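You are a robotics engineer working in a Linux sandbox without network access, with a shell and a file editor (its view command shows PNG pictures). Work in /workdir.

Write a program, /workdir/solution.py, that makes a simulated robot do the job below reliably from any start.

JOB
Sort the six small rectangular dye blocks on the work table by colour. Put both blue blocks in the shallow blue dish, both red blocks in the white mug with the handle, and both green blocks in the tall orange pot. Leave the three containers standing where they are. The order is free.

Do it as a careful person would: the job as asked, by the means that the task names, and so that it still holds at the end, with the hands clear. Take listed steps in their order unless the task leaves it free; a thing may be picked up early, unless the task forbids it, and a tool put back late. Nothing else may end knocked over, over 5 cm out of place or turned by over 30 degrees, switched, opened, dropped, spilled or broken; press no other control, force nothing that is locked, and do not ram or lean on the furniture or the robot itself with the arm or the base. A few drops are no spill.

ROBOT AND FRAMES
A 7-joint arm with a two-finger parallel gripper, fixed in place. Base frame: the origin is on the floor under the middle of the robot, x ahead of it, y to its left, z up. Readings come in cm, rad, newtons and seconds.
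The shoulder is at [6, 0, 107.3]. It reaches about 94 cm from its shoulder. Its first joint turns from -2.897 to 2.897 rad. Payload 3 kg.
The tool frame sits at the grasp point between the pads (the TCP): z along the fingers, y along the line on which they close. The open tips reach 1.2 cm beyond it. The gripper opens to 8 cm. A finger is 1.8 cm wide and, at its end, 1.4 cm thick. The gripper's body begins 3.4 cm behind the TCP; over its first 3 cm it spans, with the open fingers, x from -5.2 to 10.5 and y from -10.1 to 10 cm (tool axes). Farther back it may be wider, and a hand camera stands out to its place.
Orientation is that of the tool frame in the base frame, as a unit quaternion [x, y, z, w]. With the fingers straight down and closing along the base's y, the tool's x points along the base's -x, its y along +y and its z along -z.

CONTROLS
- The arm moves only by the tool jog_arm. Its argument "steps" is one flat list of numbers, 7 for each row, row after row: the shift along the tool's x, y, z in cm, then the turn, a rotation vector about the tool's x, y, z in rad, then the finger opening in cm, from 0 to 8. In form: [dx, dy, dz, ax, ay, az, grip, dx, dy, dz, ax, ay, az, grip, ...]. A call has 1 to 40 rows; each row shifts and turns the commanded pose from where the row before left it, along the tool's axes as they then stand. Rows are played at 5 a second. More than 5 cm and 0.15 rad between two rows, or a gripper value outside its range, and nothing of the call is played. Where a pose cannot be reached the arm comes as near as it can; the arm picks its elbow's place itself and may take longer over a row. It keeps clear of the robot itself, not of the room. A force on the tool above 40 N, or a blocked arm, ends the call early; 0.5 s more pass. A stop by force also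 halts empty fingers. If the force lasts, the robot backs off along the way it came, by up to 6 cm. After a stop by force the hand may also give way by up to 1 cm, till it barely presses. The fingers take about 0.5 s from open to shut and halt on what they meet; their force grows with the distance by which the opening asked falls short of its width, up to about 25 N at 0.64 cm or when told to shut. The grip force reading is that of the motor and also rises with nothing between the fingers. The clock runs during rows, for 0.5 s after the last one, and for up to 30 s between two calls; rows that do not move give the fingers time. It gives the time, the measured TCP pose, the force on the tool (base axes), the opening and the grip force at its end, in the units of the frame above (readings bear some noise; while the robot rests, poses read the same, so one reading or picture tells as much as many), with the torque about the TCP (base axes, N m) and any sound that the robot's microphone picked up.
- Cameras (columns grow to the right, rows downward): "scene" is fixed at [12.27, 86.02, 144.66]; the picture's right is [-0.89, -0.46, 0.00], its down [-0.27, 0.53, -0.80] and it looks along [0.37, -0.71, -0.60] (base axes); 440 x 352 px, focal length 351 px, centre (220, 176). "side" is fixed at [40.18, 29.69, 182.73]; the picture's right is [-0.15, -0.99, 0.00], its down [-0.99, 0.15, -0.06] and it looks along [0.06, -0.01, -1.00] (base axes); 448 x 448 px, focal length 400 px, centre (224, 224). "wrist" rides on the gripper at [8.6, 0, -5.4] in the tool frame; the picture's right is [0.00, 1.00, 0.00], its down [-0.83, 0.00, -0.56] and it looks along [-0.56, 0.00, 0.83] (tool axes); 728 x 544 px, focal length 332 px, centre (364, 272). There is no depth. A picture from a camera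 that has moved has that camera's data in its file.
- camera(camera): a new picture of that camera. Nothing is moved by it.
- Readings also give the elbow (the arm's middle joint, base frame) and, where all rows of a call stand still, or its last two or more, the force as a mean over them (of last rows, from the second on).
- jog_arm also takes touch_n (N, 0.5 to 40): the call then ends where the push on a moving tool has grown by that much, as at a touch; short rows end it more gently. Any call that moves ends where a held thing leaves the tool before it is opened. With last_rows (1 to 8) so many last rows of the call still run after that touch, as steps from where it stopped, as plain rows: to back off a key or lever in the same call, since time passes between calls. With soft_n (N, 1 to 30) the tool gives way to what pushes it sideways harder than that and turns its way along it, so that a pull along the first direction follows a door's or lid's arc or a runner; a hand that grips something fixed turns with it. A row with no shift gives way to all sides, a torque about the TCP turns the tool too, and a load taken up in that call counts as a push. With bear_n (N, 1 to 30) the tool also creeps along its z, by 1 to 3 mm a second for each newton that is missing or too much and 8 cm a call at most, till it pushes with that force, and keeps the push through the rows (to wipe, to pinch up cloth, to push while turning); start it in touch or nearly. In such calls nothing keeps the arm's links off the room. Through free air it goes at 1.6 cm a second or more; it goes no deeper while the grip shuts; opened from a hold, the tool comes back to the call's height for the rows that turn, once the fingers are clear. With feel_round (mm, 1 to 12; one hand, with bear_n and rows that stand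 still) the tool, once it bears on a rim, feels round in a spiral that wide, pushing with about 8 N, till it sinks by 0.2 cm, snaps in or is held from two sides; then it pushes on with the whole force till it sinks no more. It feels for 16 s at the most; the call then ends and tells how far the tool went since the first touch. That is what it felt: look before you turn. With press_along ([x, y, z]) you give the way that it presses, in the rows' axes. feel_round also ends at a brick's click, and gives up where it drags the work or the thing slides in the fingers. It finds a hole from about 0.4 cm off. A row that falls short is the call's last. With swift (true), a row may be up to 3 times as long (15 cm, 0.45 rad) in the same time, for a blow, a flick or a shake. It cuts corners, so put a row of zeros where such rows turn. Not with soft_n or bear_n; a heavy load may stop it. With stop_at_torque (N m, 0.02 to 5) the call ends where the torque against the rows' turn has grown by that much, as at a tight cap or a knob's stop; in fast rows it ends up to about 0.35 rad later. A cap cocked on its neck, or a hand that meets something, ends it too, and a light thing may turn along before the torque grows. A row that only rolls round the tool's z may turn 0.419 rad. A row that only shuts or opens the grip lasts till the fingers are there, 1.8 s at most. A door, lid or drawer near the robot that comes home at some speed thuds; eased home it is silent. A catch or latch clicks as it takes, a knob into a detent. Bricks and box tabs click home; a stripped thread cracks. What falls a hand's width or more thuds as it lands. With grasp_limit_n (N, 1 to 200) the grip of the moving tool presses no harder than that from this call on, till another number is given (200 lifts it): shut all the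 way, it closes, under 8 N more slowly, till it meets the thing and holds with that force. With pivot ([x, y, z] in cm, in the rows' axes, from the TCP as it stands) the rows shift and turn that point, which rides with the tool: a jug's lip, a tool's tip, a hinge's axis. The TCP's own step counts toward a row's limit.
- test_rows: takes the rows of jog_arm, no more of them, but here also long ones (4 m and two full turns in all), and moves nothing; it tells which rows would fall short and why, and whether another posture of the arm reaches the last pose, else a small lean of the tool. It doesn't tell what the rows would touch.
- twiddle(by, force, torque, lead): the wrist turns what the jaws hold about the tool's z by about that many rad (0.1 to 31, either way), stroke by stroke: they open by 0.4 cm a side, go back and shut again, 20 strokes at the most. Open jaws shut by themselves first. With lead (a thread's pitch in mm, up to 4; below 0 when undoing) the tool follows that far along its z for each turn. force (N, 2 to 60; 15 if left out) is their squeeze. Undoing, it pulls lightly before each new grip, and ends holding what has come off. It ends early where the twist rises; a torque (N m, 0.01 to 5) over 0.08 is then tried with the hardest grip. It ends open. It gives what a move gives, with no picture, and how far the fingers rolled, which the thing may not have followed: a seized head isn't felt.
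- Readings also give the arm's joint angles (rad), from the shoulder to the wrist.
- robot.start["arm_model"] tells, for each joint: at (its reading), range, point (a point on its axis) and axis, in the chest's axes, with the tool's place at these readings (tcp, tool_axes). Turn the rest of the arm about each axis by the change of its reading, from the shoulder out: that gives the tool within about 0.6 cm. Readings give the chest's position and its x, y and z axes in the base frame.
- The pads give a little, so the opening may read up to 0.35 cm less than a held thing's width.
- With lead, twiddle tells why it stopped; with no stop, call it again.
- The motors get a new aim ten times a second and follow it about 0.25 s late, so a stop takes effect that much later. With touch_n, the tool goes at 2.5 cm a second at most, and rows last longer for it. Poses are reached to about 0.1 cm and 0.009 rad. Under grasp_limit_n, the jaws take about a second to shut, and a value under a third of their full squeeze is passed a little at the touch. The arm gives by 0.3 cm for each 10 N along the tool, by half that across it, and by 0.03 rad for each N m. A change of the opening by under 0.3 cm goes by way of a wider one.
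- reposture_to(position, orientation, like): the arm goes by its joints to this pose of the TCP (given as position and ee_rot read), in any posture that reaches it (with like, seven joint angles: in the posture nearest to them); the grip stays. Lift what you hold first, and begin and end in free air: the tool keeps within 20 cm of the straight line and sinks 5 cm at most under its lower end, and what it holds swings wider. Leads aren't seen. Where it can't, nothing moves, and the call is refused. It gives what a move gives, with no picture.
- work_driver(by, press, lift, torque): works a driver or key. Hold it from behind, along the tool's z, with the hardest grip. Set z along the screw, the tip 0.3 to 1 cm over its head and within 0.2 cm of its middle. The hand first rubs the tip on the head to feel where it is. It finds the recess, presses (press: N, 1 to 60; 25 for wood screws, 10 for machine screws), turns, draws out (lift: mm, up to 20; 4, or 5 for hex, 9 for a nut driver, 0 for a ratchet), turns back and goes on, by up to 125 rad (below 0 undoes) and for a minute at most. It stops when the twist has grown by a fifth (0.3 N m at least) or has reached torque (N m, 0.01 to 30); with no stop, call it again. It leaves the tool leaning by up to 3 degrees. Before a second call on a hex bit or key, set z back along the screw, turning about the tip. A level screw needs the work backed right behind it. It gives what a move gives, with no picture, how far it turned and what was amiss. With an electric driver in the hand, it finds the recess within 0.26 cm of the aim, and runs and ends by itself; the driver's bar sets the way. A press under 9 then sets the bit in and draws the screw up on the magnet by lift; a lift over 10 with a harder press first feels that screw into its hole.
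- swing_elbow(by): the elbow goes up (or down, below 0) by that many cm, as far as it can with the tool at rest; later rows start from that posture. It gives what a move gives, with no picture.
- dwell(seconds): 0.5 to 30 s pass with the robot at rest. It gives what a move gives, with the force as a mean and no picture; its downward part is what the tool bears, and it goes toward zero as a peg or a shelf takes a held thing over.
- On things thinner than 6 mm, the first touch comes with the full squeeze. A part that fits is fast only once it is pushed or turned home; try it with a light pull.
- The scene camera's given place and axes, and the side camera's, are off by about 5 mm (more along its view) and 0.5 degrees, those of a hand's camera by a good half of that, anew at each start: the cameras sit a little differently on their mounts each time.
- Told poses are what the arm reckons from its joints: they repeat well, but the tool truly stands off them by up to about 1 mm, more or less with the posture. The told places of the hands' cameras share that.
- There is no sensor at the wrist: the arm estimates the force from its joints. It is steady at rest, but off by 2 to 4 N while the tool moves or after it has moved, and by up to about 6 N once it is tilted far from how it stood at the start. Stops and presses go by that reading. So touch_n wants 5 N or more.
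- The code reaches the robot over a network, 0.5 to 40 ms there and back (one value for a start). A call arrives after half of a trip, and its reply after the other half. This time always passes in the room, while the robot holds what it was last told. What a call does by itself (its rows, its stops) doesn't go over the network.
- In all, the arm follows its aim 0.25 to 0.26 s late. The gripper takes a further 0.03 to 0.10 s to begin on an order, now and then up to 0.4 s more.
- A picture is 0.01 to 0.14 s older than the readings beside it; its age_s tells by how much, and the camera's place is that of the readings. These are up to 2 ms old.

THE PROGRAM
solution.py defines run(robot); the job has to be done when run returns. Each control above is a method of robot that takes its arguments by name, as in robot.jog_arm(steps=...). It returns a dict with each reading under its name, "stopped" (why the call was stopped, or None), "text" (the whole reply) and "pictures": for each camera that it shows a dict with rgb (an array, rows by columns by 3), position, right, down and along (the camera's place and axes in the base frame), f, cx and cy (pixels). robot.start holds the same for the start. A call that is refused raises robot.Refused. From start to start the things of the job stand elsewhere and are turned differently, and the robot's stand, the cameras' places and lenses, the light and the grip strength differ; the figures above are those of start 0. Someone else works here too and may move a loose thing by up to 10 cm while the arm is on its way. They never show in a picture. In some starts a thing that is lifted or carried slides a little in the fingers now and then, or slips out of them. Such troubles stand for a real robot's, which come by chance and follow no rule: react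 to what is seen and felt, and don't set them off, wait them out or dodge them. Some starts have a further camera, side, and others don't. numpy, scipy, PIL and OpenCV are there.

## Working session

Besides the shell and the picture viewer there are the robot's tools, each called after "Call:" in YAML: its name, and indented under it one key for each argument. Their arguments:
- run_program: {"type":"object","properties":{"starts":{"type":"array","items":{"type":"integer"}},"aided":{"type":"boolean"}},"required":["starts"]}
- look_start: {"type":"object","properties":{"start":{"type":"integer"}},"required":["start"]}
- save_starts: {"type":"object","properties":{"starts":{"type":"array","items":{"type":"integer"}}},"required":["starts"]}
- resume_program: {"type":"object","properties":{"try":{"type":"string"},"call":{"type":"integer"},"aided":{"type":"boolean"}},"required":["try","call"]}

Start 0 reads:
time_s: 0.0
position: [54.28, -6.58, 118.01]
ee_rot: [-0.001, 1.0, 0.0, 0.0]
contact_force: [0.0, 0.0, 0.0]
torque: [0.0, 0.0, 0.0]
grip_width: 7.99
gripper_force: 0.1
joint angles: [-0.084, -0.236, -0.045, 2.049, -0.01, 1.326, -0.129]
elbow: [6.62, -0.39, 140.0]
chest position: [0.01, 0.02, 107.31]
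chest axes: [[1.0, 0.0004, 0.0], [-0.0004, 1.0, 0.0], [0.0, 0.0, 1.0]]
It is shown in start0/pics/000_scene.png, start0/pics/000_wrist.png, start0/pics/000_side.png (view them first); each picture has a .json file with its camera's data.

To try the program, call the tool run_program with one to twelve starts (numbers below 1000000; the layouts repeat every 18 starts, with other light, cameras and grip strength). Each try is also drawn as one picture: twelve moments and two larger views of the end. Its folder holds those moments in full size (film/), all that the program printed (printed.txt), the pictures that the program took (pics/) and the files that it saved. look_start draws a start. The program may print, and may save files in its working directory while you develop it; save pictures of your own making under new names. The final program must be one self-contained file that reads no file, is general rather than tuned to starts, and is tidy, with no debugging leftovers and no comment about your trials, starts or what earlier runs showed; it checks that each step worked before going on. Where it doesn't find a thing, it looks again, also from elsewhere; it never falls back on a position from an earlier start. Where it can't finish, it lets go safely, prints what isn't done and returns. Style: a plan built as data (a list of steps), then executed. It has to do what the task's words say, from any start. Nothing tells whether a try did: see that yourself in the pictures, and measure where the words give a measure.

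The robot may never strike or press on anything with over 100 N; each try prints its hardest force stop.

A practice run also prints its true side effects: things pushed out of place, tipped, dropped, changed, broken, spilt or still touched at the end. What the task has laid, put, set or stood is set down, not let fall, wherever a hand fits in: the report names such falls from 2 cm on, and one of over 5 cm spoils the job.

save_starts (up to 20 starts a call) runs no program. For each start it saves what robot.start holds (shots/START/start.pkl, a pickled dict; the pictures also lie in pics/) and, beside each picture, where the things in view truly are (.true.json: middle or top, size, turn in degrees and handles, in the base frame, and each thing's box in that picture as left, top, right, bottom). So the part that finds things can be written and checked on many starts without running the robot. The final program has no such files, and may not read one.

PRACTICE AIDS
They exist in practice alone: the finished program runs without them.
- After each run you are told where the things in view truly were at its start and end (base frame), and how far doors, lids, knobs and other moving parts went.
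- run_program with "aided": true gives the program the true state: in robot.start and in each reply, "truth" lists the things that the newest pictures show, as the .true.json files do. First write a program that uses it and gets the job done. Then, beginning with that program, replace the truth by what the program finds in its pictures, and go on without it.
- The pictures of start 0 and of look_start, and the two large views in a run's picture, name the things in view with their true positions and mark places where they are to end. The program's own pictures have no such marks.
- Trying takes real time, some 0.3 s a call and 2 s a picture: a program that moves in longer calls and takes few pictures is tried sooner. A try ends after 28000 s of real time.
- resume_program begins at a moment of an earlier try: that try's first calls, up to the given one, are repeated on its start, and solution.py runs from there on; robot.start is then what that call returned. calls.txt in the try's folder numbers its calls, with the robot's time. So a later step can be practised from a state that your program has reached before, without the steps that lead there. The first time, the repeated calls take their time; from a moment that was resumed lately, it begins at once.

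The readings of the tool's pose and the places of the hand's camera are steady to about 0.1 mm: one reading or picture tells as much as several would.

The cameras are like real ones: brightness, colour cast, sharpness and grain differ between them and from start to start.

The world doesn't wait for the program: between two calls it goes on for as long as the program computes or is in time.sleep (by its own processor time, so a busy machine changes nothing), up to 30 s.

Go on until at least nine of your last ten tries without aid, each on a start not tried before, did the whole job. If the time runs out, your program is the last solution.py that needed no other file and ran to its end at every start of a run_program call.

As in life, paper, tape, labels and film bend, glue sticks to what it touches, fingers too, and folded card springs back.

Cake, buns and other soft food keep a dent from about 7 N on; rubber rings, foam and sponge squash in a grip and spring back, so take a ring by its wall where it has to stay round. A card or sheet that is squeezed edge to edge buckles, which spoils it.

```bash
cd /workdir; ls -laR . | head -50; cat start0/pics/*.json; nproc; python3 -c "import cv2, scipy, numpy; print(cv2.__version__, scipy.__version__, numpy.__version__)"
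```

```text
.:
total 16
drwxr-xr-x  4 agent agent 4096 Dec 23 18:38 .
drwxr-xr-x 22 root  root  4096 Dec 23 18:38 ..
drwxr-xr-x  2 agent agent 4096 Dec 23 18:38 pics
drwxr-xr-x  3 agent agent 4096 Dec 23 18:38 start0

./pics:
total 8
drwxr-xr-x 2 agent agent 4096 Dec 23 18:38 .
drwxr-xr-x 4 agent agent 4096 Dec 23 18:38 ..

./start0:
total 12
drwxr-xr-x 3 agent agent 4096 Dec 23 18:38 .
drwxr-xr-x 4 agent agent 4096 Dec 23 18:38 ..
drwxr-xr-x 2 agent agent 4096 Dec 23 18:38 pics

./start0/pics:
total 1464
drwxr-xr-x 2 agent agent   4096 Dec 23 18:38 .
drwxr-xr-x 3 agent agent   4096 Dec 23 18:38 ..
-rw-r--r-- 1 agent agent    197 Jan  1  1970 000_scene.json
-rw-r--r-- 1 agent agent 301807 Jan  1  1970 000_scene.png
-rw-r--r-- 1 agent agent    195 Jan  1  1970 000_side.json
-rw-r--r-- 1 agent agent 463784 Jan  1  1970 000_side.png
-rw-r--r-- 1 agent agent    194 Jan  1  1970 000_wrist.json
-rw-r--r-- 1 agent agent 705238 Jan  1  1970 000_wrist.png
{"position": [12.27, 86.02, 144.66], "right": [-0.8881, -0.4597, 0.0], "down": [-0.2745, 0.5304, -0.8021], "along": [0.3687, -0.7123, -0.5973], "f": 350.6, "cx": 220.0, "cy": 176.0, "age_s": 0.106}{"position": [40.18, 29.69, 182.73], "right": [-0.1477, -0.989, 0.0], "down": [-0.987, 0.1474, -0.0646], "along": [0.0639, -0.0095, -0.9979], "f": 399.9, "cx": 224.0, "cy": 224.0, "age_s": 0.099}{"position": [45.69, -6.63, 123.27], "right": [-0.0032, 1.0, -0.0003], "down": [0.8253, 0.0029, 0.5646], "along": [0.5646, 0.0017, -0.8253], "f": 332.5, "cx": 364.0, "cy": 272.0, "age_s": 0.025}2
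4.12.0 1.16.1 2.3.5
```

View /workdir/start0/pics/000_scene.png

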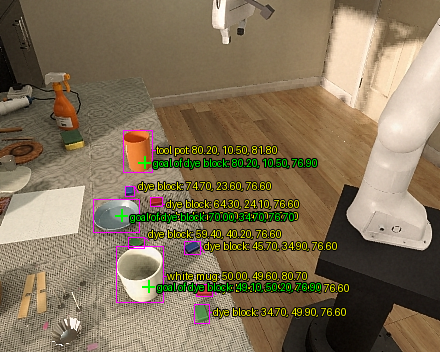

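View /workdir/start0/pics/000_wrist.png

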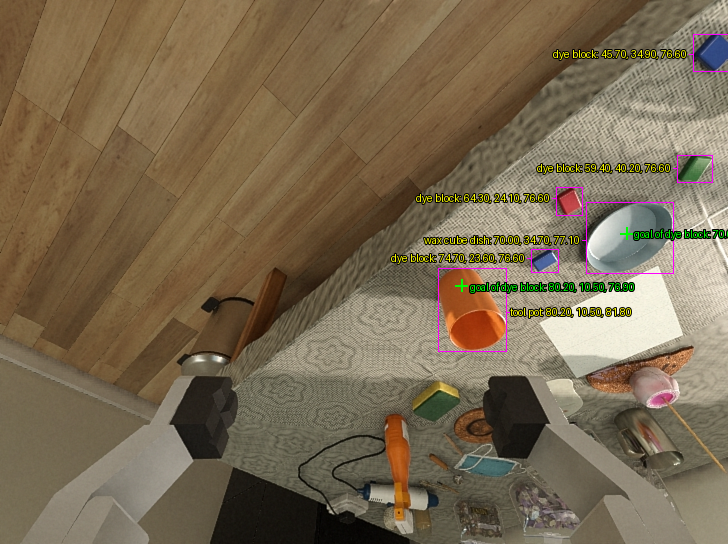

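View /workdir/start0/pics/000_side.png

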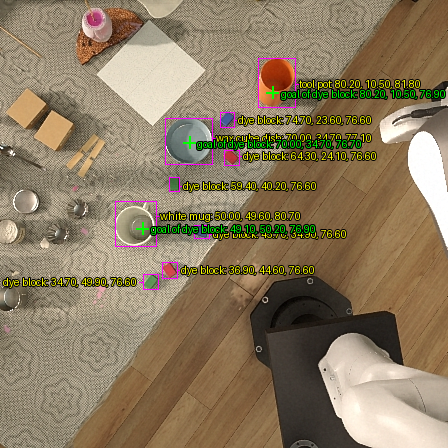

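Call:
save_starts:
  starts: [0,1,2,3,4,5,6,7,8,9,10,11,12,13,14,15,16,17]

```text
shots/0: start.pkl, pics/000_scene.true.json, pics/000_wrist.true.json, pics/000_side.true.json
shots/1: start.pkl, pics/000_scene.true.json, pics/000_wrist.true.json, pics/000_side.true.json
shots/2: start.pkl, pics/000_scene.true.json, pics/000_wrist.true.json, pics/000_side.true.json
shots/3: start.pkl, pics/000_scene.true.json, pics/000_wrist.true.json, pics/000_side.true.json
shots/4: start.pkl, pics/000_scene.true.json, pics/000_wrist.true.json, pics/000_side.true.json
shots/5: start.pkl, pics/000_scene.true.json, pics/000_wrist.true.json, pics/000_side.true.json
shots/6: start.pkl, pics/000_scene.true.json, pics/000_wrist.true.json, pics/000_side.true.json
shots/7: start.pkl, pics/000_scene.true.json, pics/000_wrist.true.json, pics/000_side.true.json
shots/8: start.pkl, pics/000_scene.true.json, pics/000_wrist.true.json, pics/000_side.true.json
shots/9: start.pkl, pics/000_scene.true.json, pics/000_wrist.true.json, pics/000_side.true.json
shots/10: start.pkl, pics/000_scene.true.json, pics/000_wrist.true.json, pics/000_side.true.json
shots/11: start.pkl, pics/000_scene.true.json, pics/000_wrist.true.json, pics/000_side.true.json
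shots/12: start.pkl, pics/000_scene.true.json, pics/000_wrist.true.json, pics/000_side.true.json
shots/13: start.pkl, pics/000_scene.true.json, pics/000_wrist.true.json, pics/000_side.true.json
shots/14: start.pkl, pics/000_scene.true.json, pics/000_wrist.true.json, pics/000_side.true.json
shots/15: start.pkl, pics/000_scene.true.json, pics/000_wrist.true.json, pics/000_side.true.json
shots/16: start.pkl, pics/000_scene.true.json, pics/000_wrist.true.json, pics/000_side.true.json
shots/17: start.pkl, pics/000_scene.true.json, pics/000_wrist.true.json, pics/000_side.true.json
```

```bash
cd /workdir; ls shots/0 shots/0/pics; cat shots/0/pics/000_side.true.json; python3 -c "
import pickle, numpy as np
s=pickle.load(open('shots/0/start.pkl','rb'))
for k,v in s.items():
    if k=='pictures':
        for c,p in v.items(): print(c,{a:(b if a!='rgb' else b.shape) for a,b in p.items()})
    else: print(k,repr(v))
"
```

```text
shots/0:
pics
start.pkl

shots/0/pics:
000_scene.json
000_scene.png
000_scene.true.json
000_side.json
000_side.png
000_side.true.json
000_wrist.json
000_wrist.png
000_wrist.true.json
{"time_s": 0.0, "things": [{"name": "dye block", "centre": [36.9, 44.6, 76.6], "size": [3.5, 2.5, 1.2], "yaw": 27.0, "tilt": 0, "foot_top_z": [76.0, 77.2], "box": [162, 262, 177, 278]}, {"name": "white mug", "centre": [50.0, 49.6, 80.7], "size": [11.9, 9.4, 9.4], "yaw": -31.0, "tilt": 0, "foot_top_z": [76.0, 85.4], "box": [115, 201, 156, 246]}, {"name": "dye block", "centre": [64.3, 24.1, 76.6], "size": [3.5, 2.5, 1.2], "yaw": -142.0, "tilt": 0, "foot_top_z": [76.0, 77.2], "box": [224, 150, 239, 165]}, {"name": "dye block", "centre": [45.7, 34.9, 76.6], "size": [3.5, 2.5, 1.2], "yaw": -118.0, "tilt": 0, "foot_top_z": [76.0, 77.2], "box": [194, 225, 209, 238]}, {"name": "wax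 cube dish", "centre": [70.0, 34.7, 77.1], "size": [12.4, 12.4, 2.1], "yaw": -45.0, "tilt": 0, "foot_top_z": [76.0, 78.1], "box": [165, 118, 212, 164]}, {"name": "dye block", "centre": [74.7, 23.6, 76.6], "size": [3.5, 2.5, 1.2], "yaw": 131.0, "tilt": 0, "foot_top_z": [76.0, 77.2], "box": [220, 112, 234, 127]}, {"name": "dye block", "centre": [59.4, 40.2, 76.6], "size": [3.5, 2.5, 1.2], "yaw": -6.0, "tilt": 0, "foot_top_z": [76.0, 77.2], "box": [169, 177, 179, 191]}, {"name": "tool pot", "centre": [80.2, 10.5, 81.8], "size": [8.4, 8.4, 11.5], "yaw": 104.0, "tilt": 0, "foot_top_z": [76.0, 87.5], "box": [258, 58, 295, 107]}, {"name": "dye block", "centre": [34.7, 49.9, 76.6], "size": [3.5, 2.5, 1.2], "yaw": -45.0, "tilt": 0, "foot_top_z": [76.0, 77.2], "box": [143, 274, 158, 289]}]}stopped None
text 'time_s: 0.0\nposition: [54.28, -6.58, 118.01]\nee_rot: [-0.001, 1.0, 0.0, 0.0]\ncontact_force: [0.0, 0.0, 0.0]\ntorque: [0.0, 0.0, 0.0]\ngrip_width: 7.99\ngripper_force: 0.1\njoint angles: [-0.084, -0.236, -0.045, 2.049, -0.01, 1.326, -0.129]\nelbow: [6.62, -0.39, 140.0]\nchest position: [0.01, 0.02, 107.31]\nchest axes: [[1.0, 0.0004, 0.0], [-0.0004, 1.0, 0.0], [0.0, 0.0, 1.0]]'
time_s 0.0
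position [54.28, -6.58, 118.01]
ee_rot [-0.001, 1.0, 0.0, 0.0]
contact_force [0.0, 0.0, 0.0]
torque [0.0, 0.0, 0.0]
grip_width 7.99
gripper_force 0.1
joint angles [-0.084, -0.236, -0.045, 2.049, -0.01, 1.326, -0.129]
elbow [6.62, -0.39, 140.0]
chest position [0.01, 0.02, 107.31]
chest axes [[1.0, 0.0004, 0.0], [-0.0004, 1.0, 0.0], [0.0, 0.0, 1.0]]
scene {'position': array([ 12.27,  86.02, 144.66]), 'right': array([-0.8881, -0.4597,  0.    ]), 'down': array([-0.2745,  0.5304, -0.8021]), 'along': array([ 0.3687, -0.7123, -0.5973]), 'f': 350.6, 'cx': 220.0, 'cy': 176.0, 'age_s': 0.106, 'rgb': (352, 440, 3)}
wrist {'position': array([ 45.69,  -6.63, 123.27]), 'right': array([-3.2e-03,  1.0e+00, -3.0e-04]), 'down': array([0.8253, 0.0029, 0.5646]), 'along': array([ 0.5646,  0.0017, -0.8253]), 'f': 332.5, 'cx': 364.0, 'cy': 272.0, 'age_s': 0.025, 'rgb': (544, 728, 3)}
side {'position': array([ 40.18,  29.69, 182.73]), 'right': array([-0.1477, -0.989 ,  0.    ]), 'down': array([-0.987 ,  0.1474, -0.0646]), 'along': array([ 0.0639, -0.0095, -0.9979]), 'f': 399.9, 'cx': 224.0, 'cy': 224.0, 'age_s': 0.099, 'rgb': (448, 448, 3)}
arm_model {'at': [-0.08447, -0.23527, -0.04625, 2.04954, -0.011, 1.32628, -0.12846], 'range': [[-2.86234, 2.86234], [-1.72788, 1.72788], [-2.86234, 2.86234], [0.10472, 3.03687], [-2.86234, 2.86234], [-0.57596, 3.12414], [-3.64774, 2.07694]], 'point': [[6.0, 0.0, 0.0], [6.0, 0.0, 0.0], [-1.34, 0.62, 30.73], [6.61, -0.43, 32.65], [45.54, -5.49, 31.39], [45.54, -5.49, 31.39], [54.28, -6.6, 20.7]], 'axis': [[0.0, 0.0, 1.0], [0.0844, 0.9964, 0.0], [-0.2322, 0.0197, 0.9725], [0.1291, 0.9916, 0.0108], [0.9627, -0.1227, -0.2413], [0.1265, 0.992, 0.0001], [0.0009, 0.0, -1.0]], 'slides': [False, False, False, False, False, False, False], 'tcp': [54.29, -6.6, 10.7], 'tool_axes':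 [[-1.0, -0.0016, -0.0009], [-0.0016, 1.0, 0.0], [0.0009, 0.0, -1.0]]}
```

```bash
cd /workdir; cat > dump.py <<'E'
import pickle, json, numpy as np, glob
for i in range(18):
    s=pickle.load(open(f'shots/{i}/start.pkl','rb'))
    print('==',i,s['position'],s['ee_rot'],s['chest position'],s['joint angles'])
    for c,p in s['pictures'].items(): print('  ',c,p['position'],p['along'],p['f'],p['rgb'].shape)
    seen={}
    for f in glob.glob(f'shots/{i}/pics/*.true.json'):
        for t in json.load(open(f))['things']:
            seen.setdefault((t['name'],tuple(t['centre'])),[t,[]])[1].append(f.split('_')[-1].split('.')[0])
    for k,(t,c) in sorted(seen.items()):
        print('    ',t['name'],t['centre'],t['size'],t['yaw'],t['foot_top_z'],'r=%.0f'%np.hypot(t['centre'][0]-6,t['centre'][1]),c, t.get('handles',''))
E
python3 dump.py
```

```text
== 0 [54.28, -6.58, 118.01] [-0.001, 1.0, 0.0, 0.0] [0.01, 0.02, 107.31] [-0.084, -0.236, -0.045, 2.049, -0.01, 1.326, -0.129]
   scene [ 12.27  86.02 144.66] [ 0.3687 -0.7123 -0.5973] 350.6 (352, 440, 3)
   wrist [ 45.69  -6.63 123.27] [ 0.5646  0.0017 -0.8253] 332.5 (544, 728, 3)
   side [ 40.18  29.69 182.73] [ 0.0639 -0.0095 -0.9979] 399.9 (448, 448, 3)
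     dye block [34.7, 49.9, 76.6] [3.5, 2.5, 1.2] -45.0 [76.0, 77.2] r=58 ['wrist', 'side', 'scene'] 
     dye block [36.9, 44.6, 76.6] [3.5, 2.5, 1.2] 27.0 [76.0, 77.2] r=54 ['wrist', 'side', 'scene'] 
     dye block [45.7, 34.9, 76.6] [3.5, 2.5, 1.2] -118.0 [76.0, 77.2] r=53 ['wrist', 'side', 'scene'] 
     dye block [59.4, 40.2, 76.6] [3.5, 2.5, 1.2] -6.0 [76.0, 77.2] r=67 ['wrist', 'side', 'scene'] 
     dye block [64.3, 24.1, 76.6] [3.5, 2.5, 1.2] -142.0 [76.0, 77.2] r=63 ['wrist', 'side', 'scene'] 
     dye block [74.7, 23.6, 76.6] [3.5, 2.5, 1.2] 131.0 [76.0, 77.2] r=73 ['wrist', 'side', 'scene'] 
     tool pot [80.2, 10.5, 81.8] [8.4, 8.4, 11.5] 104.0 [76.0, 87.5] r=75 ['wrist', 'side', 'scene'] 
     wax cube dish [70.0, 34.7, 77.1] [12.4, 12.4, 2.1] -45.0 [76.0, 78.1] r=73 ['wrist', 'side', 'scene'] 
     white mug [50.0, 49.6, 80.7] [11.9, 9.4, 9.4] -31.0 [76.0, 85.4] r=66 ['wrist', 'side', 'scene'] 
== 1 [48.92, 3.75, 110.13] [0.0, 1.0, 0.0, 0.0] [-0.02, 0.01, 107.3] [0.073, -0.377, 0.012, 2.389, 0.005, 1.129, 0.084]
   scene [111.55  27.28 152.93] [-0.6697 -0.0207 -0.7424] 362.3 (352, 440, 3)
   wrist [ 40.27   3.77 115.41] [ 5.626e-01 -5.000e-04 -8.267e-01] 332.5 (544, 728, 3)
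   side [ 58.49  57.31 172.95] [-0.1366 -0.3624 -0.922 ] 388.9 (448, 448, 3)
     dye block [31.5, 44.6, 76.6] [3.5, 2.5, 1.2] -79.0 [76.0, 77.2] r=51 ['wrist', 'side', 'scene'] 
     dye block [38.4, 34.2, 76.6] [3.5, 2.5, 1.2] 1.0 [76.0, 77.2] r=47 ['wrist', 'side', 'scene'] 
     dye block [39.9, 48.8, 76.6] [3.5, 2.5, 1.2] 115.0 [76.0, 77.2] r=59 ['wrist', 'side', 'scene'] 
     dye block [51.4, 22.4, 76.6] [3.5, 2.5, 1.2] -2.0 [76.0, 77.2] r=51 ['wrist', 'side', 'scene'] 
     dye block [63.9, 16.8, 76.6] [3.5, 2.5, 1.2] 141.0 [76.0, 77.2] r=60 ['wrist', 'side', 'scene'] 
     dye block [65.6, 10.0, 76.6] [3.5, 2.5, 1.2] -165.0 [76.0, 77.2] r=60 ['wrist', 'side', 'scene'] 
     tool pot [78.8, 15.0, 81.8] [8.4, 8.4, 11.5] 95.0 [76.0, 87.5] r=74 ['wrist', 'side', 'scene'] 
     wax cube dish [69.0, 26.3, 77.1] [12.4, 12.4, 2.1] -58.0 [76.0, 78.1] r=68 ['wrist', 'side', 'scene'] 
     white mug [56.3, 41.6, 80.7] [11.9, 9.4, 9.4] -73.0 [76.0, 85.4] r=65 ['wrist', 'side', 'scene'] 
== 2 [41.96, -20.68, 118.24] [-0.001, 1.0, 0.0, 0.0] [0.0, -0.0, 107.31] [-0.485, -0.459, -0.03, 2.25, -0.014, 1.349, -0.51]
   scene [  2.55 -54.36 156.21] [ 0.4913  0.4702 -0.7332] 408.8 (352, 440, 3)
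   wrist [ 33.33 -20.64 123.57] [ 5.632e-01  2.000e-04 -8.263e-01] 332.5 (544, 728, 3)
   side [ 50.27  -9.83 180.78] [ 0.0146  0.0204 -0.9997] 485.8 (448, 448, 3)
     dye block [47.1, 2.4, 76.6] [3.5, 2.5, 1.2] -90.0 [76.0, 77.2] r=41 ['wrist', 'side', 'scene'] 
     dye block [47.6, 8.5, 76.6] [3.5, 2.5, 1.2] -107.0 [76.0, 77.2] r=42 ['wrist', 'side', 'scene'] 
     dye block [48.3, -9.6, 76.6] [3.5, 2.5, 1.2] 25.0 [76.0, 77.2] r=43 ['wrist', 'side', 'scene'] 
     dye block [51.0, -15.0, 76.6] [3.5, 2.5, 1.2] -90.0 [76.0, 77.2] r=47 ['wrist', 'side', 'scene'] 
     dye block [52.6, -31.2, 76.6] [3.5, 2.5, 1.2] 57.0 [76.0, 77.2] r=56 ['wrist', 'side', 'scene'] 
     dye block [54.6, -43.8, 76.6] [3.5, 2.5, 1.2] 75.0 [76.0, 77.2] r=65 ['wrist', 'side', 'scene'] 
     tool pot [65.9, -36.5, 81.8] [8.4, 8.4, 11.5] -63.0 [76.0, 87.5] r=70 ['wrist', 'side', 'scene'] 
     wax cube dish [64.0, -20.0, 77.1] [12.4, 12.4, 2.1] -90.0 [76.0, 78.1] r=61 ['wrist', 'side', 'scene'] 
     white mug [62.7, 6.7, 80.7] [11.9, 9.4, 9.4] 42.0 [76.0, 85.4] r=57 ['wrist', 'side', 'scene'] 
== 3 [52.53, 18.1, 113.49] [-0.001, 1.0, 0.0, 0.0] [0.01, -0.0, 107.3] [0.361, -0.187, 0.009, 2.114, 0.002, 1.213, 0.368]
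   scene [112.07  19.61 153.95] [-0.6144  0.1713 -0.7702] 354.7 (352, 440, 3)
   wrist [ 43.91  18.12 118.78] [ 5.617e-01 -2.000e-04 -8.274e-01] 332.5 (544, 728, 3)
   side [ 50.67  43.91 178.76] [ 0.0191 -0.0542 -0.9983] 413.7 (448, 448, 3)
     dye block [39.1, 49.6, 76.6] [3.5, 2.5, 1.2] 175.0 [76.0, 77.2] r=60 ['wrist', 'side', 'scene'] 
     dye block [45.4, 44.5, 76.6] [3.5, 2.5, 1.2] -166.0 [76.0, 77.2] r=59 ['wrist', 'side', 'scene'] 
     dye block [47.2, 64.8, 76.6] [3.5, 2.5, 1.2] -28.0 [76.0, 77.2] r=77 ['wrist', 'side', 'scene'] 
     dye block [51.5, 31.3, 76.6] [3.5, 2.5, 1.2] 121.0 [76.0, 77.2] r=55 ['wrist', 'side', 'scene'] 
     dye block [69.1, 25.0, 76.6] [3.5, 2.5, 1.2] -98.0 [76.0, 77.2] r=68 ['wrist', 'side', 'scene'] 
     dye block [74.0, 14.6, 76.6] [3.5, 2.5, 1.2] -138.0 [76.0, 77.2] r=70 ['wrist', 'side', 'scene'] 
     tool pot [81.9, 20.9, 81.8] [8.4, 8.4, 11.5] 8.0 [76.0, 87.5] r=79 ['wrist', 'side', 'scene'] 
     wax cube dish [66.5, 38.2, 77.1] [12.4, 12.4, 2.1] -45.0 [76.0, 78.1] r=72 ['wrist', 'side', 'scene'] 
     white mug [53.8, 50.8, 80.7] [11.9, 9.4, 9.4] -45.0 [76.0, 85.4] r=70 ['wrist', 'side', 'scene'] 
== 4 [52.34, -7.26, 115.75] [0.0, 1.0, 0.0, 0.0] [0.01, -0.0, 107.29] [-0.122, -0.286, -0.03, 2.157, -0.009, 1.271, -0.148]
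   scene [-19.37  53.66 142.  ] [ 0.7708 -0.2976 -0.5633] 439.1 (352, 440, 3)
   wrist [ 43.72  -7.23 121.07] [ 5.608e-01  2.000e-04 -8.280e-01] 332.5 (544, 728, 3)
   side [ 44.78  14.77 181.22] [ 0.0392  0.1492 -0.988 ] 425.0 (448, 448, 3)
     dye block [38.4, 55.4, 76.6] [3.5, 2.5, 1.2] -83.0 [76.0, 77.2] r=64 ['wrist', 'side', 'scene'] 
     dye block [39.7, 42.6, 76.6] [3.5, 2.5, 1.2] -41.0 [76.0, 77.2] r=54 ['wrist', 'side', 'scene'] 
     dye block [44.1, 31.3, 76.6] [3.5, 2.5, 1.2] -63.0 [76.0, 77.2] r=49 ['wrist', 'side', 'scene'] 
     dye block [51.8, 30.5, 76.6] [3.5, 2.5, 1.2] 18.0 [76.0, 77.2] r=55 ['wrist', 'side', 'scene'] 
     dye block [55.9, 16.6, 76.6] [3.5, 2.5, 1.2] -58.0 [76.0, 77.2] r=53 ['wrist', 'side', 'scene'] 
     dye block [68.7, 5.5, 76.6] [3.5, 2.5, 1.2] 97.0 [76.0, 77.2] r=63 ['wrist', 'side', 'scene'] 
     tool pot [79.8, 15.8, 81.8] [8.4, 8.4, 11.5] -39.0 [76.0, 87.5] r=75 ['wrist', 'side', 'scene'] 
     wax cube dish [66.5, 30.4, 77.1] [12.4, 12.4, 2.1] -35.0 [76.0, 78.1] r=68 ['wrist', 'side', 'scene'] 
     white mug [47.8, 46.1, 80.7] [11.9, 9.4, 9.4] -39.0 [76.0, 85.4] r=62 ['wrist', 'side', 'scene'] 
== 5 [39.0, 30.93, 110.97] [0.0, 1.0, 0.0, -0.001] [-0.0, -0.01, 107.29] [0.737, -0.316, 0.014, 2.309, 0.007, 1.148, 0.747]
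   scene [ 51.9  -50.31 139.48] [-0.1103  0.8131 -0.5716] 422.8 (352, 440, 3)
   wrist [ 30.34  30.92 116.25] [ 0.5615  0.0012 -0.8274] 332.5 (544, 728, 3)
   side [ 31.87  46.39 213.46] [ 0.0502 -0.1766 -0.983 ] 603.9 (448, 448, 3)
     dye block [23.8, 42.4, 76.6] [3.5, 2.5, 1.2] -90.0 [76.0, 77.2] r=46 ['wrist', 'side', 'scene'] 
     dye block [34.3, 39.9, 76.6] [3.5, 2.5, 1.2] -31.0 [76.0, 77.2] r=49 ['wrist', 'side', 'scene'] 
     dye block [51.4, 40.0, 76.6] [3.5, 2.5, 1.2] 151.0 [76.0, 77.2] r=61 ['wrist', 'side', 'scene'] 
     dye block [54.0, 20.1, 76.6] [3.5, 2.5, 1.2] -124.0 [76.0, 77.2] r=52 ['wrist', 'side', 'scene'] 
     dye block [63.1, 19.9, 76.6] [3.5, 2.5, 1.2] 74.0 [76.0, 77.2] r=60 ['wrist', 'side', 'scene'] 
     dye block [69.6, 4.9, 76.6] [3.5, 2.5, 1.2] -101.0 [76.0, 77.2] r=64 ['wrist', 'side', 'scene'] 
     tabbed wick [48.3, 57.1, 79.0] [1.5, 1.5, 6.0] -45.0 [76.0, 82.0] r=71 ['wrist', 'side', 'scene'] 
     tabbed wick [52.3, 51.8, 79.0] [1.5, 1.5, 6.0] -45.0 [76.0, 82.0] r=69 ['wrist', 'side', 'scene'] 
     tabbed wick [53.1, 56.1, 79.0] [1.5, 1.5, 6.0] -45.0 [76.0, 82.0] r=73 ['wrist', 'side', 'scene'] 
     tool pot [72.1, 23.8, 81.8] [8.4, 8.4, 11.5] -50.0 [76.0, 87.5] r=70 ['wrist', 'side', 'scene'] 
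     wax cube dish [59.1, 32.4, 77.1] [12.4, 12.4, 2.1] 149.0 [76.0, 78.1] r=62 ['wrist', 'side', 'scene'] 
     white mug [42.2, 47.7, 80.7] [11.9, 9.4, 9.4] -134.0 [76.0, 85.4] r=60 ['wrist', 'side', 'scene'] 
== 6 [47.16, 21.47, 114.5] [0.0, 1.0, 0.0, 0.0] [0.02, 0.0, 107.3] [0.443, -0.298, 0.033, 2.201, 0.01, 1.237, 0.471]
   scene [117.46  46.48 142.23] [-0.7512 -0.2067 -0.6269] 413.8 (352, 440, 3)
   wrist [ 38.52  21.47 119.85] [ 5.621e-01  6.000e-04 -8.271e-01] 332.5 (544, 728, 3)
   side [ 84.98  57.5  206.99] [-0.2967 -0.2567 -0.9198] 615.4 (448, 448, 3)
     dye block [26.7, 46.6, 76.6] [3.5, 2.5, 1.2] 84.0 [76.0, 77.2] r=51 ['wrist', 'side', 'scene'] 
     dye block [31.7, 40.7, 76.6] [3.5, 2.5, 1.2] -22.0 [76.0, 77.2] r=48 ['wrist', 'side', 'scene'] 
     dye block [47.0, 28.9, 76.6] [3.5, 2.5, 1.2] 26.0 [76.0, 77.2] r=50 ['wrist', 'side', 'scene'] 
     dye block [47.1, 41.3, 76.6] [3.5, 2.5, 1.2] -113.0 [76.0, 77.2] r=58 ['wrist', 'side', 'scene'] 
     dye block [51.0, 21.7, 76.6] [3.5, 2.5, 1.2] -164.0 [76.0, 77.2] r=50 ['wrist', 'side', 'scene'] 
     dye block [59.6, 27.6, 76.6] [3.5, 2.5, 1.2] -154.0 [76.0, 77.2] r=60 ['wrist', 'side', 'scene'] 
     tool pot [75.0, 11.1, 81.8] [8.4, 8.4, 11.5] -131.0 [76.0, 87.5] r=70 ['wrist', 'side', 'scene'] 
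     wax cube dish [72.1, 26.3, 77.1] [12.4, 12.4, 2.1] -135.0 [76.0, 78.1] r=71 ['wrist', 'side', 'scene'] 
     white mug [41.1, 57.8, 80.7] [11.9, 9.4, 9.4] 45.0 [76.0, 85.4] r=68 ['wrist', 'side', 'scene'] 
== 7 [31.04, 40.44, 114.35] [0.0, 1.0, 0.0, 0.0] [0.01, -0.01, 107.29] [0.991, -0.262, 0.021, 2.168, 0.005, 1.236, 1.011]
   scene [ 47.33 -22.23 155.1 ] [-0.0628  0.6357 -0.7694] 437.3 (352, 440, 3)
   wrist [ 22.45  40.43 119.65] [ 5.626e-01  8.000e-04 -8.268e-01] 332.5 (544, 728, 3)
   side [ 55.43  24.65 207.94] [-0.1046  0.0323 -0.994 ] 615.4 (448, 448, 3)
     dye block [33.1, 40.9, 76.6] [3.5, 2.5, 1.2] -81.0 [76.0, 77.2] r=49 ['wrist', 'side', 'scene'] 
     dye block [38.0, 49.3, 76.6] [3.5, 2.5, 1.2] -33.0 [76.0, 77.2] r=59 ['wrist', 'side', 'scene'] 
     dye block [42.2, 39.5, 76.6] [3.5, 2.5, 1.2] 114.0 [76.0, 77.2] r=54 ['wrist', 'side', 'scene'] 
     dye block [48.2, 27.7, 76.6] [3.5, 2.5, 1.2] 175.0 [76.0, 77.2] r=50 ['wrist', 'side', 'scene'] 
     dye block [54.3, 25.2, 76.6] [3.5, 2.5, 1.2] 53.0 [76.0, 77.2] r=54 ['wrist', 'side', 'scene'] 
     dye block [61.8, 14.3, 76.6] [3.5, 2.5, 1.2] -71.0 [76.0, 77.2] r=58 ['wrist', 'side', 'scene'] 
     tool pot [68.9, 22.5, 81.8] [8.4, 8.4, 11.5] -44.0 [76.0, 87.5] r=67 ['wrist', 'side', 'scene'] 
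     wax cube dish [62.9, 34.7, 77.1] [12.4, 12.4, 2.1] -45.0 [76.0, 78.1] r=67 ['wrist', 'side', 'scene'] 
     white mug [51.8, 45.6, 80.7] [11.9, 9.4, 9.4] -57.0 [76.0, 85.4] r=65 ['wrist', 'side', 'scene'] 
== 8 [37.87, 2.56, 115.29] [0.001, 1.0, 0.0, 0.0] [-0.0, -0.0, 107.29] [0.115, -0.771, -0.028, 2.546, -0.019, 1.367, 0.101]
   scene [ 64.72  72.79 160.97] [-0.1833 -0.5774 -0.7956] 360.6 (352, 440, 3)
   wrist [ 29.27   2.58 120.63] [ 0.5629 -0.0015 -0.8265] 332.5 (544, 728, 3)
   side [ 16.75  29.37 172.83] [ 0.3446  0.0337 -0.9381] 561.3 (448, 448, 3)
     dye block [39.7, 38.2, 76.6] [3.5, 2.5, 1.2] 121.0 [76.0, 77.2] r=51 ['wrist', 'side', 'scene'] 
     dye block [40.5, 44.9, 76.6] [3.5, 2.5, 1.2] 13.0 [76.0, 77.2] r=57 ['wrist', 'side', 'scene'] 
     dye block [42.1, 30.1, 76.6] [3.5, 2.5, 1.2] 36.0 [76.0, 77.2] r=47 ['wrist', 'side', 'scene'] 
     dye block [43.6, 53.8, 76.6] [3.5, 2.5, 1.2] -24.0 [76.0, 77.2] r=66 ['wrist', 'side', 'scene'] 
     dye block [53.9, 23.1, 76.6] [3.5, 2.5, 1.2] -17.0 [76.0, 77.2] r=53 ['wrist', 'side', 'scene'] 
     dye block [59.7, 16.0, 76.6] [3.5, 2.5, 1.2] 16.0 [76.0, 77.2] r=56 ['wrist', 'side', 'scene'] 
     tool pot [76.1, 21.3, 81.8] [8.4, 8.4, 11.5] -91.0 [76.0, 87.5] r=73 ['wrist', 'side', 'scene'] 
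     wax cube dish [60.7, 33.9, 77.1] [12.4, 12.4, 2.1] 47.0 [76.0, 78.1] r=64 ['wrist', 'side', 'scene'] 
     white mug [50.3, 47.3, 80.7] [11.9, 9.4, 9.4] -45.0 [76.0, 85.4] r=65 ['wrist', 'side', 'scene'] 
== 9 [39.96, 20.17, 114.77] [0.0, 1.0, 0.0, 0.0] [0.01, 0.01, 107.29] [0.51, -0.517, 0.021, 2.386, 0.01, 1.272, 0.525]
   scene [-20.1   44.77 144.71] [ 0.7584 -0.1885 -0.6239] 463.1 (352, 440, 3)
   wrist [ 31.35  20.17 120.09] [ 5.617e-01 -5.000e-04 -8.274e-01] 332.5 (544, 728, 3)
   side [ 72.4   37.38 174.63] [-0.2959 -0.0526 -0.9538] 422.0 (448, 448, 3)
     dye block [32.1, 42.9, 76.6] [3.5, 2.5, 1.2] 146.0 [76.0, 77.2] r=50 ['wrist', 'side', 'scene'] 
     dye block [32.4, 52.3, 76.6] [3.5, 2.5, 1.2] -88.0 [76.0, 77.2] r=59 ['wrist', 'side', 'scene'] 
     dye block [44.0, 41.3, 76.6] [3.5, 2.5, 1.2] 83.0 [76.0, 77.2] r=56 ['wrist', 'side', 'scene'] 
     dye block [48.4, 30.2, 76.6] [3.5, 2.5, 1.2] -48.0 [76.0, 77.2] r=52 ['wrist', 'side', 'scene'] 
     dye block [55.8, 19.5, 76.6] [3.5, 2.5, 1.2] 151.0 [76.0, 77.2] r=53 ['wrist', 'side', 'scene'] 
     dye block [73.4, 13.0, 76.6] [3.5, 2.5, 1.2] 136.0 [76.0, 77.2] r=69 ['wrist', 'side', 'scene'] 
     tool pot [77.8, 22.7, 81.8] [8.4, 8.4, 11.5] -45.0 [76.0, 87.5] r=75 ['wrist', 'side', 'scene'] 
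     wax cube dish [63.3, 30.6, 77.1] [12.4, 12.4, 2.1] -27.0 [76.0, 78.1] r=65 ['wrist', 'side', 'scene'] 
     white mug [51.2, 48.7, 80.7] [11.9, 9.4, 9.4] 143.0 [76.0, 85.4] r=66 ['wrist', 'side', 'scene'] 
== 10 [27.59, -31.44, 119.23] [0.002, 1.0, 0.0, 0.0] [-0.01, 0.01, 107.31] [-0.517, -0.607, -0.347, 2.302, -0.199, 1.421, -0.773]
   scene [ 77.1   38.9  151.95] [-0.436  -0.6076 -0.6639] 372.9 (352, 440, 3)
   wrist [ 18.96 -31.41 124.54] [ 0.563  -0.0025 -0.8264] 332.5 (544, 728, 3)
   side [ 29.12  -5.93 180.22] [ 0.1617 -0.056  -0.9853] 501.3 (448, 448, 3)
     dye block [46.7, -37.8, 76.6] [3.5, 2.5, 1.2] 73.0 [76.0, 77.2] r=56 ['wrist', 'side', 'scene'] 
     dye block [48.1, -24.0, 76.6] [3.5, 2.5, 1.2] -175.0 [76.0, 77.2] r=48 ['wrist', 'side', 'scene'] 
     dye block [48.6, 5.0, 76.6] [3.5, 2.5, 1.2] 5.0 [76.0, 77.2] r=43 ['wrist', 'side', 'scene'] 
     dye block [50.7, -5.7, 76.6] [3.5, 2.5, 1.2] -52.0 [76.0, 77.2] r=45 ['wrist', 'side', 'scene'] 
     dye block [52.3, -12.4, 76.6] [3.5, 2.5, 1.2] -68.0 [76.0, 77.2] r=48 ['wrist', 'side', 'scene'] 
     dye block [58.3, -36.2, 76.6] [3.5, 2.5, 1.2] 64.0 [76.0, 77.2] r=64 ['wrist', 'side', 'scene'] 
     tool pot [54.9, -48.6, 81.8] [8.4, 8.4, 11.5] -127.0 [76.0, 87.5] r=69 ['wrist', 'side', 'scene'] 
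     wax cube dish [64.0, -25.0, 77.1] [12.4, 12.4, 2.1] -90.0 [76.0, 78.1] r=63 ['wrist', 'side', 'scene'] 
     white mug [61.4, 4.8, 80.7] [11.9, 9.4, 9.4] -57.0 [76.0, 85.4] r=56 ['wrist', 'side', 'scene'] 
== 11 [37.15, 41.27, 113.9] [0.0, 1.0, 0.0, 0.0] [0.01, 0.01, 107.3] [0.904, -0.134, 0.019, 2.047, 0.003, 1.229, 0.922]
   scene [114.04  23.88 149.48] [-0.6831  0.1212 -0.7202] 354.3 (352, 440, 3)
   wrist [ 28.5   41.28 119.18] [ 5.626e-01 -6.000e-04 -8.267e-01] 332.5 (544, 728, 3)
   side [ 54.19  19.04 177.58] [-0.0148  0.2056 -0.9785] 476.5 (448, 448, 3)
     dye block [35.3, 44.1, 76.6] [3.5, 2.5, 1.2] 132.0 [76.0, 77.2] r=53 ['wrist', 'side', 'scene'] 
     dye block [36.0, 54.2, 76.6] [3.5, 2.5, 1.2] -117.0 [76.0, 77.2] r=62 ['wrist', 'side', 'scene'] 
     dye block [42.6, 56.0, 76.6] [3.5, 2.5, 1.2] -56.0 [76.0, 77.2] r=67 ['wrist', 'side', 'scene'] 
     dye block [48.0, 34.0, 76.6] [3.5, 2.5, 1.2] 50.0 [76.0, 77.2] r=54 ['wrist', 'side', 'scene'] 
     dye block [58.1, 31.9, 76.6] [3.5, 2.5, 1.2] -31.0 [76.0, 77.2] r=61 ['wrist', 'side', 'scene'] 
     dye block [69.6, 24.2, 76.6] [3.5, 2.5, 1.2] 146.0 [76.0, 77.2] r=68 ['wrist', 'side', 'scene'] 
     tool pot [79.2, 18.0, 81.8] [8.4, 8.4, 11.5] 13.0 [76.0, 87.5] r=75 ['wrist', 'side', 'scene'] 
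     wax cube dish [66.5, 38.2, 77.1] [12.4, 12.4, 2.1] -45.0 [76.0, 78.1] r=72 ['wrist', 'side', 'scene'] 
     white mug [53.8, 46.5, 80.7] [11.9, 9.4, 9.4] 35.0 [76.0, 85.4] r=67 ['wrist', 'side', 'scene'] 
== 12 [39.58, 10.42, 119.11] [0.001, 1.0, 0.001, -0.001] [0.0, 0.01, 107.3] [0.222, -0.66, 0.059, 2.377, 0.038, 1.422, 0.264]
   scene [ 72.93 -47.27 138.73] [-0.181   0.809  -0.5592] 436.0 (352, 440, 3)
   wrist [ 30.99  10.42 124.42] [ 5.615e-01  5.000e-04 -8.275e-01] 332.5 (544, 728, 3)
   side [ 81.32  24.83 178.45] [-0.292   0.0415 -0.9555] 411.6 (448, 448, 3)
     dye block [38.6, 42.3, 76.6] [3.5, 2.5, 1.2] -114.0 [76.0, 77.2] r=53 ['wrist', 'side', 'scene'] 
     dye block [38.7, 49.2, 76.6] [3.5, 2.5, 1.2] -52.0 [76.0, 77.2] r=59 ['wrist', 'side', 'scene'] 
     dye block [43.4, 33.2, 76.6] [3.5, 2.5, 1.2] 106.0 [76.0, 77.2] r=50 ['wrist', 'side', 'scene'] 
     dye block [56.8, 23.3, 76.6] [3.5, 2.5, 1.2] -102.0 [76.0, 77.2] r=56 ['wrist', 'side', 'scene'] 
     dye block [73.2, 5.4, 76.6] [3.5, 2.5, 1.2] 92.0 [76.0, 77.2] r=67 ['wrist', 'side', 'scene'] 
     dye block [73.3, 24.1, 76.6] [3.5, 2.5, 1.2] -176.0 [76.0, 77.2] r=71 ['wrist', 'side', 'scene'] 
     tool pot [82.3, 16.5, 81.8] [8.4, 8.4, 11.5] 168.0 [76.0, 87.5] r=78 ['wrist', 'side', 'scene'] 
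     wax cube dish [66.5, 31.1, 77.1] [12.4, 12.4, 2.1] -45.0 [76.0, 78.1] r=68 ['wrist', 'side', 'scene'] 
     white mug [51.6, 41.7, 80.7] [11.9, 9.4, 9.4] -135.0 [76.0, 85.4] r=62 ['wrist', 'side', 'scene'] 
== 13 [43.0, -6.01, 113.63] [0.0, 1.0, 0.0, 0.0] [0.0, -0.0, 107.31] [-0.113, -0.581, -0.04, 2.463, -0.023, 1.258, -0.14]
   scene [ 84.7  -34.73 141.78] [-0.414   0.6984 -0.5838] 451.7 (352, 440, 3)
   wrist [ 34.38  -5.99 118.92] [ 5.629e-01 -2.000e-04 -8.265e-01] 332.5 (544, 728, 3)
   side [ 76.65  32.01 174.96] [-0.3265 -0.0645 -0.943 ] 417.8 (448, 448, 3)
     dye block [28.6, 50.4, 76.6] [3.5, 2.5, 1.2] -135.0 [76.0, 77.2] r=55 ['wrist', 'side', 'scene'] 
     dye block [37.7, 37.6, 76.6] [3.5, 2.5, 1.2] -23.0 [76.0, 77.2] r=49 ['wrist', 'side', 'scene'] 
     dye block [46.1, 57.6, 76.6] [3.5, 2.5, 1.2] -142.0 [76.0, 77.2] r=70 ['wrist', 'side', 'scene'] 
     dye block [46.5, 29.6, 76.6] [3.5, 2.5, 1.2] 88.0 [76.0, 77.2] r=50 ['wrist', 'side', 'scene'] 
     dye block [55.0, 23.9, 76.6] [3.5, 2.5, 1.2] 157.0 [76.0, 77.2] r=55 ['wrist', 'side', 'scene'] 
     dye block [60.9, 15.7, 76.6] [3.5, 2.5, 1.2] 83.0 [76.0, 77.2] r=57 ['wrist', 'side', 'scene'] 
     tool pot [78.7, 15.7, 81.8] [8.4, 8.4, 11.5] 52.0 [76.0, 87.5] r=74 ['wrist', 'side', 'scene'] 
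     wax cube dish [59.7, 34.3, 77.1] [12.4, 12.4, 2.1] -133.0 [76.0, 78.1] r=64 ['wrist', 'side', 'scene'] 
     white mug [42.8, 45.8, 80.7] [11.9, 9.4, 9.4] 148.0 [76.0, 85.4] r=59 ['wrist', 'side', 'scene'] 
== 14 [43.18, 13.74, 118.13] [0.001, 1.0, -0.001, 0.0] [0.01, 0.0, 107.29] [0.293, -0.517, 0.051, 2.297, 0.023, 1.361, 0.333]
   scene [ 94.76  43.72 164.99] [-0.4978 -0.1211 -0.8588] 375.7 (352, 440, 3)
   wrist [ 34.56  13.75 123.48] [ 0.5619 -0.0014 -0.8272] 332.5 (544, 728, 3)
   side [ 34.18  50.85 177.25] [ 0.1211 -0.2372 -0.9639] 538.8 (448, 448, 3)
     dye block [38.4, 42.2, 76.6] [3.5, 2.5, 1.2] 38.0 [76.0, 77.2] r=53 ['wrist', 'side', 'scene'] 
     dye block [39.5, 52.0, 76.6] [3.5, 2.5, 1.2] -137.0 [76.0, 77.2] r=62 ['wrist', 'side', 'scene'] 
     dye block [50.8, 32.0, 76.6] [3.5, 2.5, 1.2] 122.0 [76.0, 77.2] r=55 ['wrist', 'side', 'scene'] 
     dye block [51.5, 22.3, 76.6] [3.5, 2.5, 1.2] -25.0 [76.0, 77.2] r=51 ['wrist', 'side', 'scene'] 
     dye block [58.0, 16.5, 76.6] [3.5, 2.5, 1.2] -82.0 [76.0, 77.2] r=55 ['wrist', 'side', 'scene'] 
     dye block [73.2, 15.3, 76.6] [3.5, 2.5, 1.2] -14.0 [76.0, 77.2] r=69 ['wrist', 'side', 'scene'] 
     tool pot [78.4, 23.4, 81.8] [8.4, 8.4, 11.5] 124.0 [76.0, 87.5] r=76 ['wrist', 'side', 'scene'] 
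     wax cube dish [65.7, 32.6, 77.1] [12.4, 12.4, 2.1] 61.0 [76.0, 78.1] r=68 ['wrist', 'side', 'scene'] 
     white mug [52.0, 45.3, 80.7] [11.9, 9.4, 9.4] -139.0 [76.0, 85.4] r=65 ['wrist', 'side', 'scene'] 
== 15 [37.21, 12.4, 117.53] [0.0, 1.0, 0.0, 0.0] [0.02, 0.01, 107.3] [0.283, -0.716, 0.072, 2.454, 0.047, 1.403, 0.33]
   scene [ 85.23  40.37 148.57] [-0.4174 -0.535  -0.7345] 468.7 (352, 440, 3)
   wrist [ 28.6   12.36 122.8 ] [ 0.562  -0.0015 -0.8272] 332.5 (544, 728, 3)
   side [ 67.81 -12.91 179.58] [-0.18   -0.0058 -0.9836] 447.7 (448, 448, 3)
     dye block [54.6, -11.3, 76.6] [3.5, 2.5, 1.2] 81.0 [76.0, 77.2] r=50 ['wrist', 'side', 'scene'] 
     dye block [59.4, -24.7, 76.6] [3.5, 2.5, 1.2] -155.0 [76.0, 77.2] r=59 ['wrist', 'side', 'scene'] 
     dye block [60.8, -31.4, 76.6] [3.5, 2.5, 1.2] -81.0 [76.0, 77.2] r=63 ['wrist', 'side', 'scene'] 
     dye block [61.0, 2.7, 76.6] [3.5, 2.5, 1.2] -164.0 [76.0, 77.2] r=55 ['wrist', 'side', 'scene'] 
     dye block [62.5, 10.5, 76.6] [3.5, 2.5, 1.2] -68.0 [76.0, 77.2] r=57 ['wrist', 'side', 'scene'] 
     dye block [72.0, 6.6, 76.6] [3.5, 2.5, 1.2] 177.0 [76.0, 77.2] r=66 ['wrist', 'side', 'scene'] 
     tool pot [52.5, -44.7, 81.8] [8.4, 8.4, 11.5] 119.0 [76.0, 87.5] r=65 ['wrist', 'side', 'scene'] 
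     wax cube dish [69.0, -20.0, 77.1] [12.4, 12.4, 2.1] -90.0 [76.0, 78.1] r=66 ['wrist', 'side', 'scene'] 
     white mug [69.0, -2.2, 80.7] [11.9, 9.4, 9.4] -90.0 [76.0, 85.4] r=63 ['wrist', 'side', 'scene'] 
== 16 [47.99, -9.27, 115.5] [0.0, 1.0, 0.001, -0.001] [0.02, -0.01, 107.29] [-0.183, -0.407, -0.03, 2.274, -0.012, 1.276, -0.206]
   scene [ 90.38  67.79 158.01] [-0.4637 -0.5141 -0.7216] 392.7 (352, 440, 3)
   wrist [ 39.37  -9.28 120.83] [ 0.5594  0.     -0.8289] 332.5 (544, 728, 3)
   side [ 64.6   16.61 180.14] [-0.1928  0.0972 -0.9764] 407.6 (448, 448, 3)
     dye block [29.6, 44.8, 76.6] [3.5, 2.5, 1.2] 119.0 [76.0, 77.2] r=51 ['wrist', 'side', 'scene'] 
     dye block [37.7, 38.3, 76.6] [3.5, 2.5, 1.2] 135.0 [76.0, 77.2] r=50 ['wrist', 'side', 'scene'] 
     dye block [45.9, 33.9, 76.6] [3.5, 2.5, 1.2] -23.0 [76.0, 77.2] r=52 ['wrist', 'side', 'scene'] 
     dye block [50.5, 25.9, 76.6] [3.5, 2.5, 1.2] 24.0 [76.0, 77.2] r=51 ['wrist', 'side', 'scene'] 
     dye block [59.6, 19.2, 76.6] [3.5, 2.5, 1.2] 118.0 [76.0, 77.2] r=57 ['wrist', 'side', 'scene'] 
     dye block [71.0, 19.1, 76.6] [3.5, 2.5, 1.2] 135.0 [76.0, 77.2] r=68 ['wrist', 'side', 'scene'] 
     tool pot [77.1, 13.2, 81.8] [8.4, 8.4, 11.5] -128.0 [76.0, 87.5] r=72 ['wrist', 'side', 'scene'] 
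     wax cube dish [62.8, 33.5, 77.1] [12.4, 12.4, 2.1] 0.0 [76.0, 78.1] r=66 ['wrist', 'side', 'scene'] 
     white mug [43.3, 50.7, 80.7] [11.9, 9.4, 9.4] -148.0 [76.0, 85.4] r=63 ['wrist', 'side', 'scene'] 
== 17 [39.41, 11.47, 111.59] [0.0, 1.0, 0.0, 0.0] [-0.02, -0.01, 107.3] [0.298, -0.646, 0.026, 2.56, 0.017, 1.225, 0.314]
   scene [ 87.64 -13.85 155.09] [-0.424   0.4676 -0.7756] 381.9 (352, 440, 3)
   wrist [ 30.8   11.52 116.89] [ 0.5625  0.0012 -0.8268] 332.5 (544, 728, 3)
   side [ 30.62  33.54 173.56] [ 0.1515  0.0108 -0.9884] 470.0 (448, 448, 3)
     dye block [36.6, 50.3, 76.6] [3.5, 2.5, 1.2] 133.0 [76.0, 77.2] r=59 ['wrist', 'side', 'scene'] 
     dye block [40.2, 36.8, 76.6] [3.5, 2.5, 1.2] -73.0 [76.0, 77.2] r=50 ['wrist', 'side', 'scene'] 
     dye block [46.0, 56.1, 76.6] [3.5, 2.5, 1.2] -124.0 [76.0, 77.2] r=69 ['wrist', 'side', 'scene'] 
     dye block [46.9, 26.0, 76.6] [3.5, 2.5, 1.2] 158.0 [76.0, 77.2] r=48 ['wrist', 'side', 'scene'] 
     dye block [65.0, 10.3, 76.6] [3.5, 2.5, 1.2] -16.0 [76.0, 77.2] r=60 ['wrist', 'side', 'scene'] 
     dye block [68.2, 26.0, 76.6] [3.5, 2.5, 1.2] 4.0 [76.0, 77.2] r=67 ['wrist', 'side', 'scene'] 
     tool pot [75.2, 11.6, 81.8] [8.4, 8.4, 11.5] -137.0 [76.0, 87.5] r=70 ['wrist', 'side', 'scene'] 
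     wax cube dish [62.9, 34.6, 77.1] [12.4, 12.4, 2.1] -45.0 [76.0, 78.1] r=67 ['wrist', 'side', 'scene'] 
     white mug [58.5, 47.7, 80.7] [11.9, 9.4, 9.4] 43.0 [76.0, 85.4] r=71 ['wrist', 'side', 'scene'] 
```

```bash
cd /workdir; mkdir -p v; cat > mont.py <<'E'
import pickle, numpy as np, cv2
def mont(ims,cols,W,H):
    out=np.zeros((H*((len(ims)+cols-1)//cols),W*cols,3),np.uint8)
    for i,im in enumerate(ims):
        s=min(W/im.shape[1],H/im.shape[0]); r=cv2.resize(im,None,fx=s,fy=s,interpolation=cv2.INTER_AREA if s<1 else cv2.INTER_CUBIC)
        r=r[:H,:W]
        out[i//cols*H:i//cols*H+r.shape[0], i%cols*W:i%cols*W+r.shape[1]]=r
    return out
if __name__=='__main__':
    S=[pickle.load(open(f'shots/{i}/start.pkl','rb')) for i in range(18)]
    for k in range(2):
        cv2.imwrite(f'v/scene{k}.png',mont([s['pictures']['scene']['rgb'][...,::-1] for s in S[k*9:k*9+9]],3,550,440))
        cv2.imwrite(f'v/wrist{k}.png',mont([s['pictures']['wrist']['rgb'][...,::-1] for s in S[k*9:k*9+9]],3,582,435))
E
python3 mont.py
```

```text
(no output)
```

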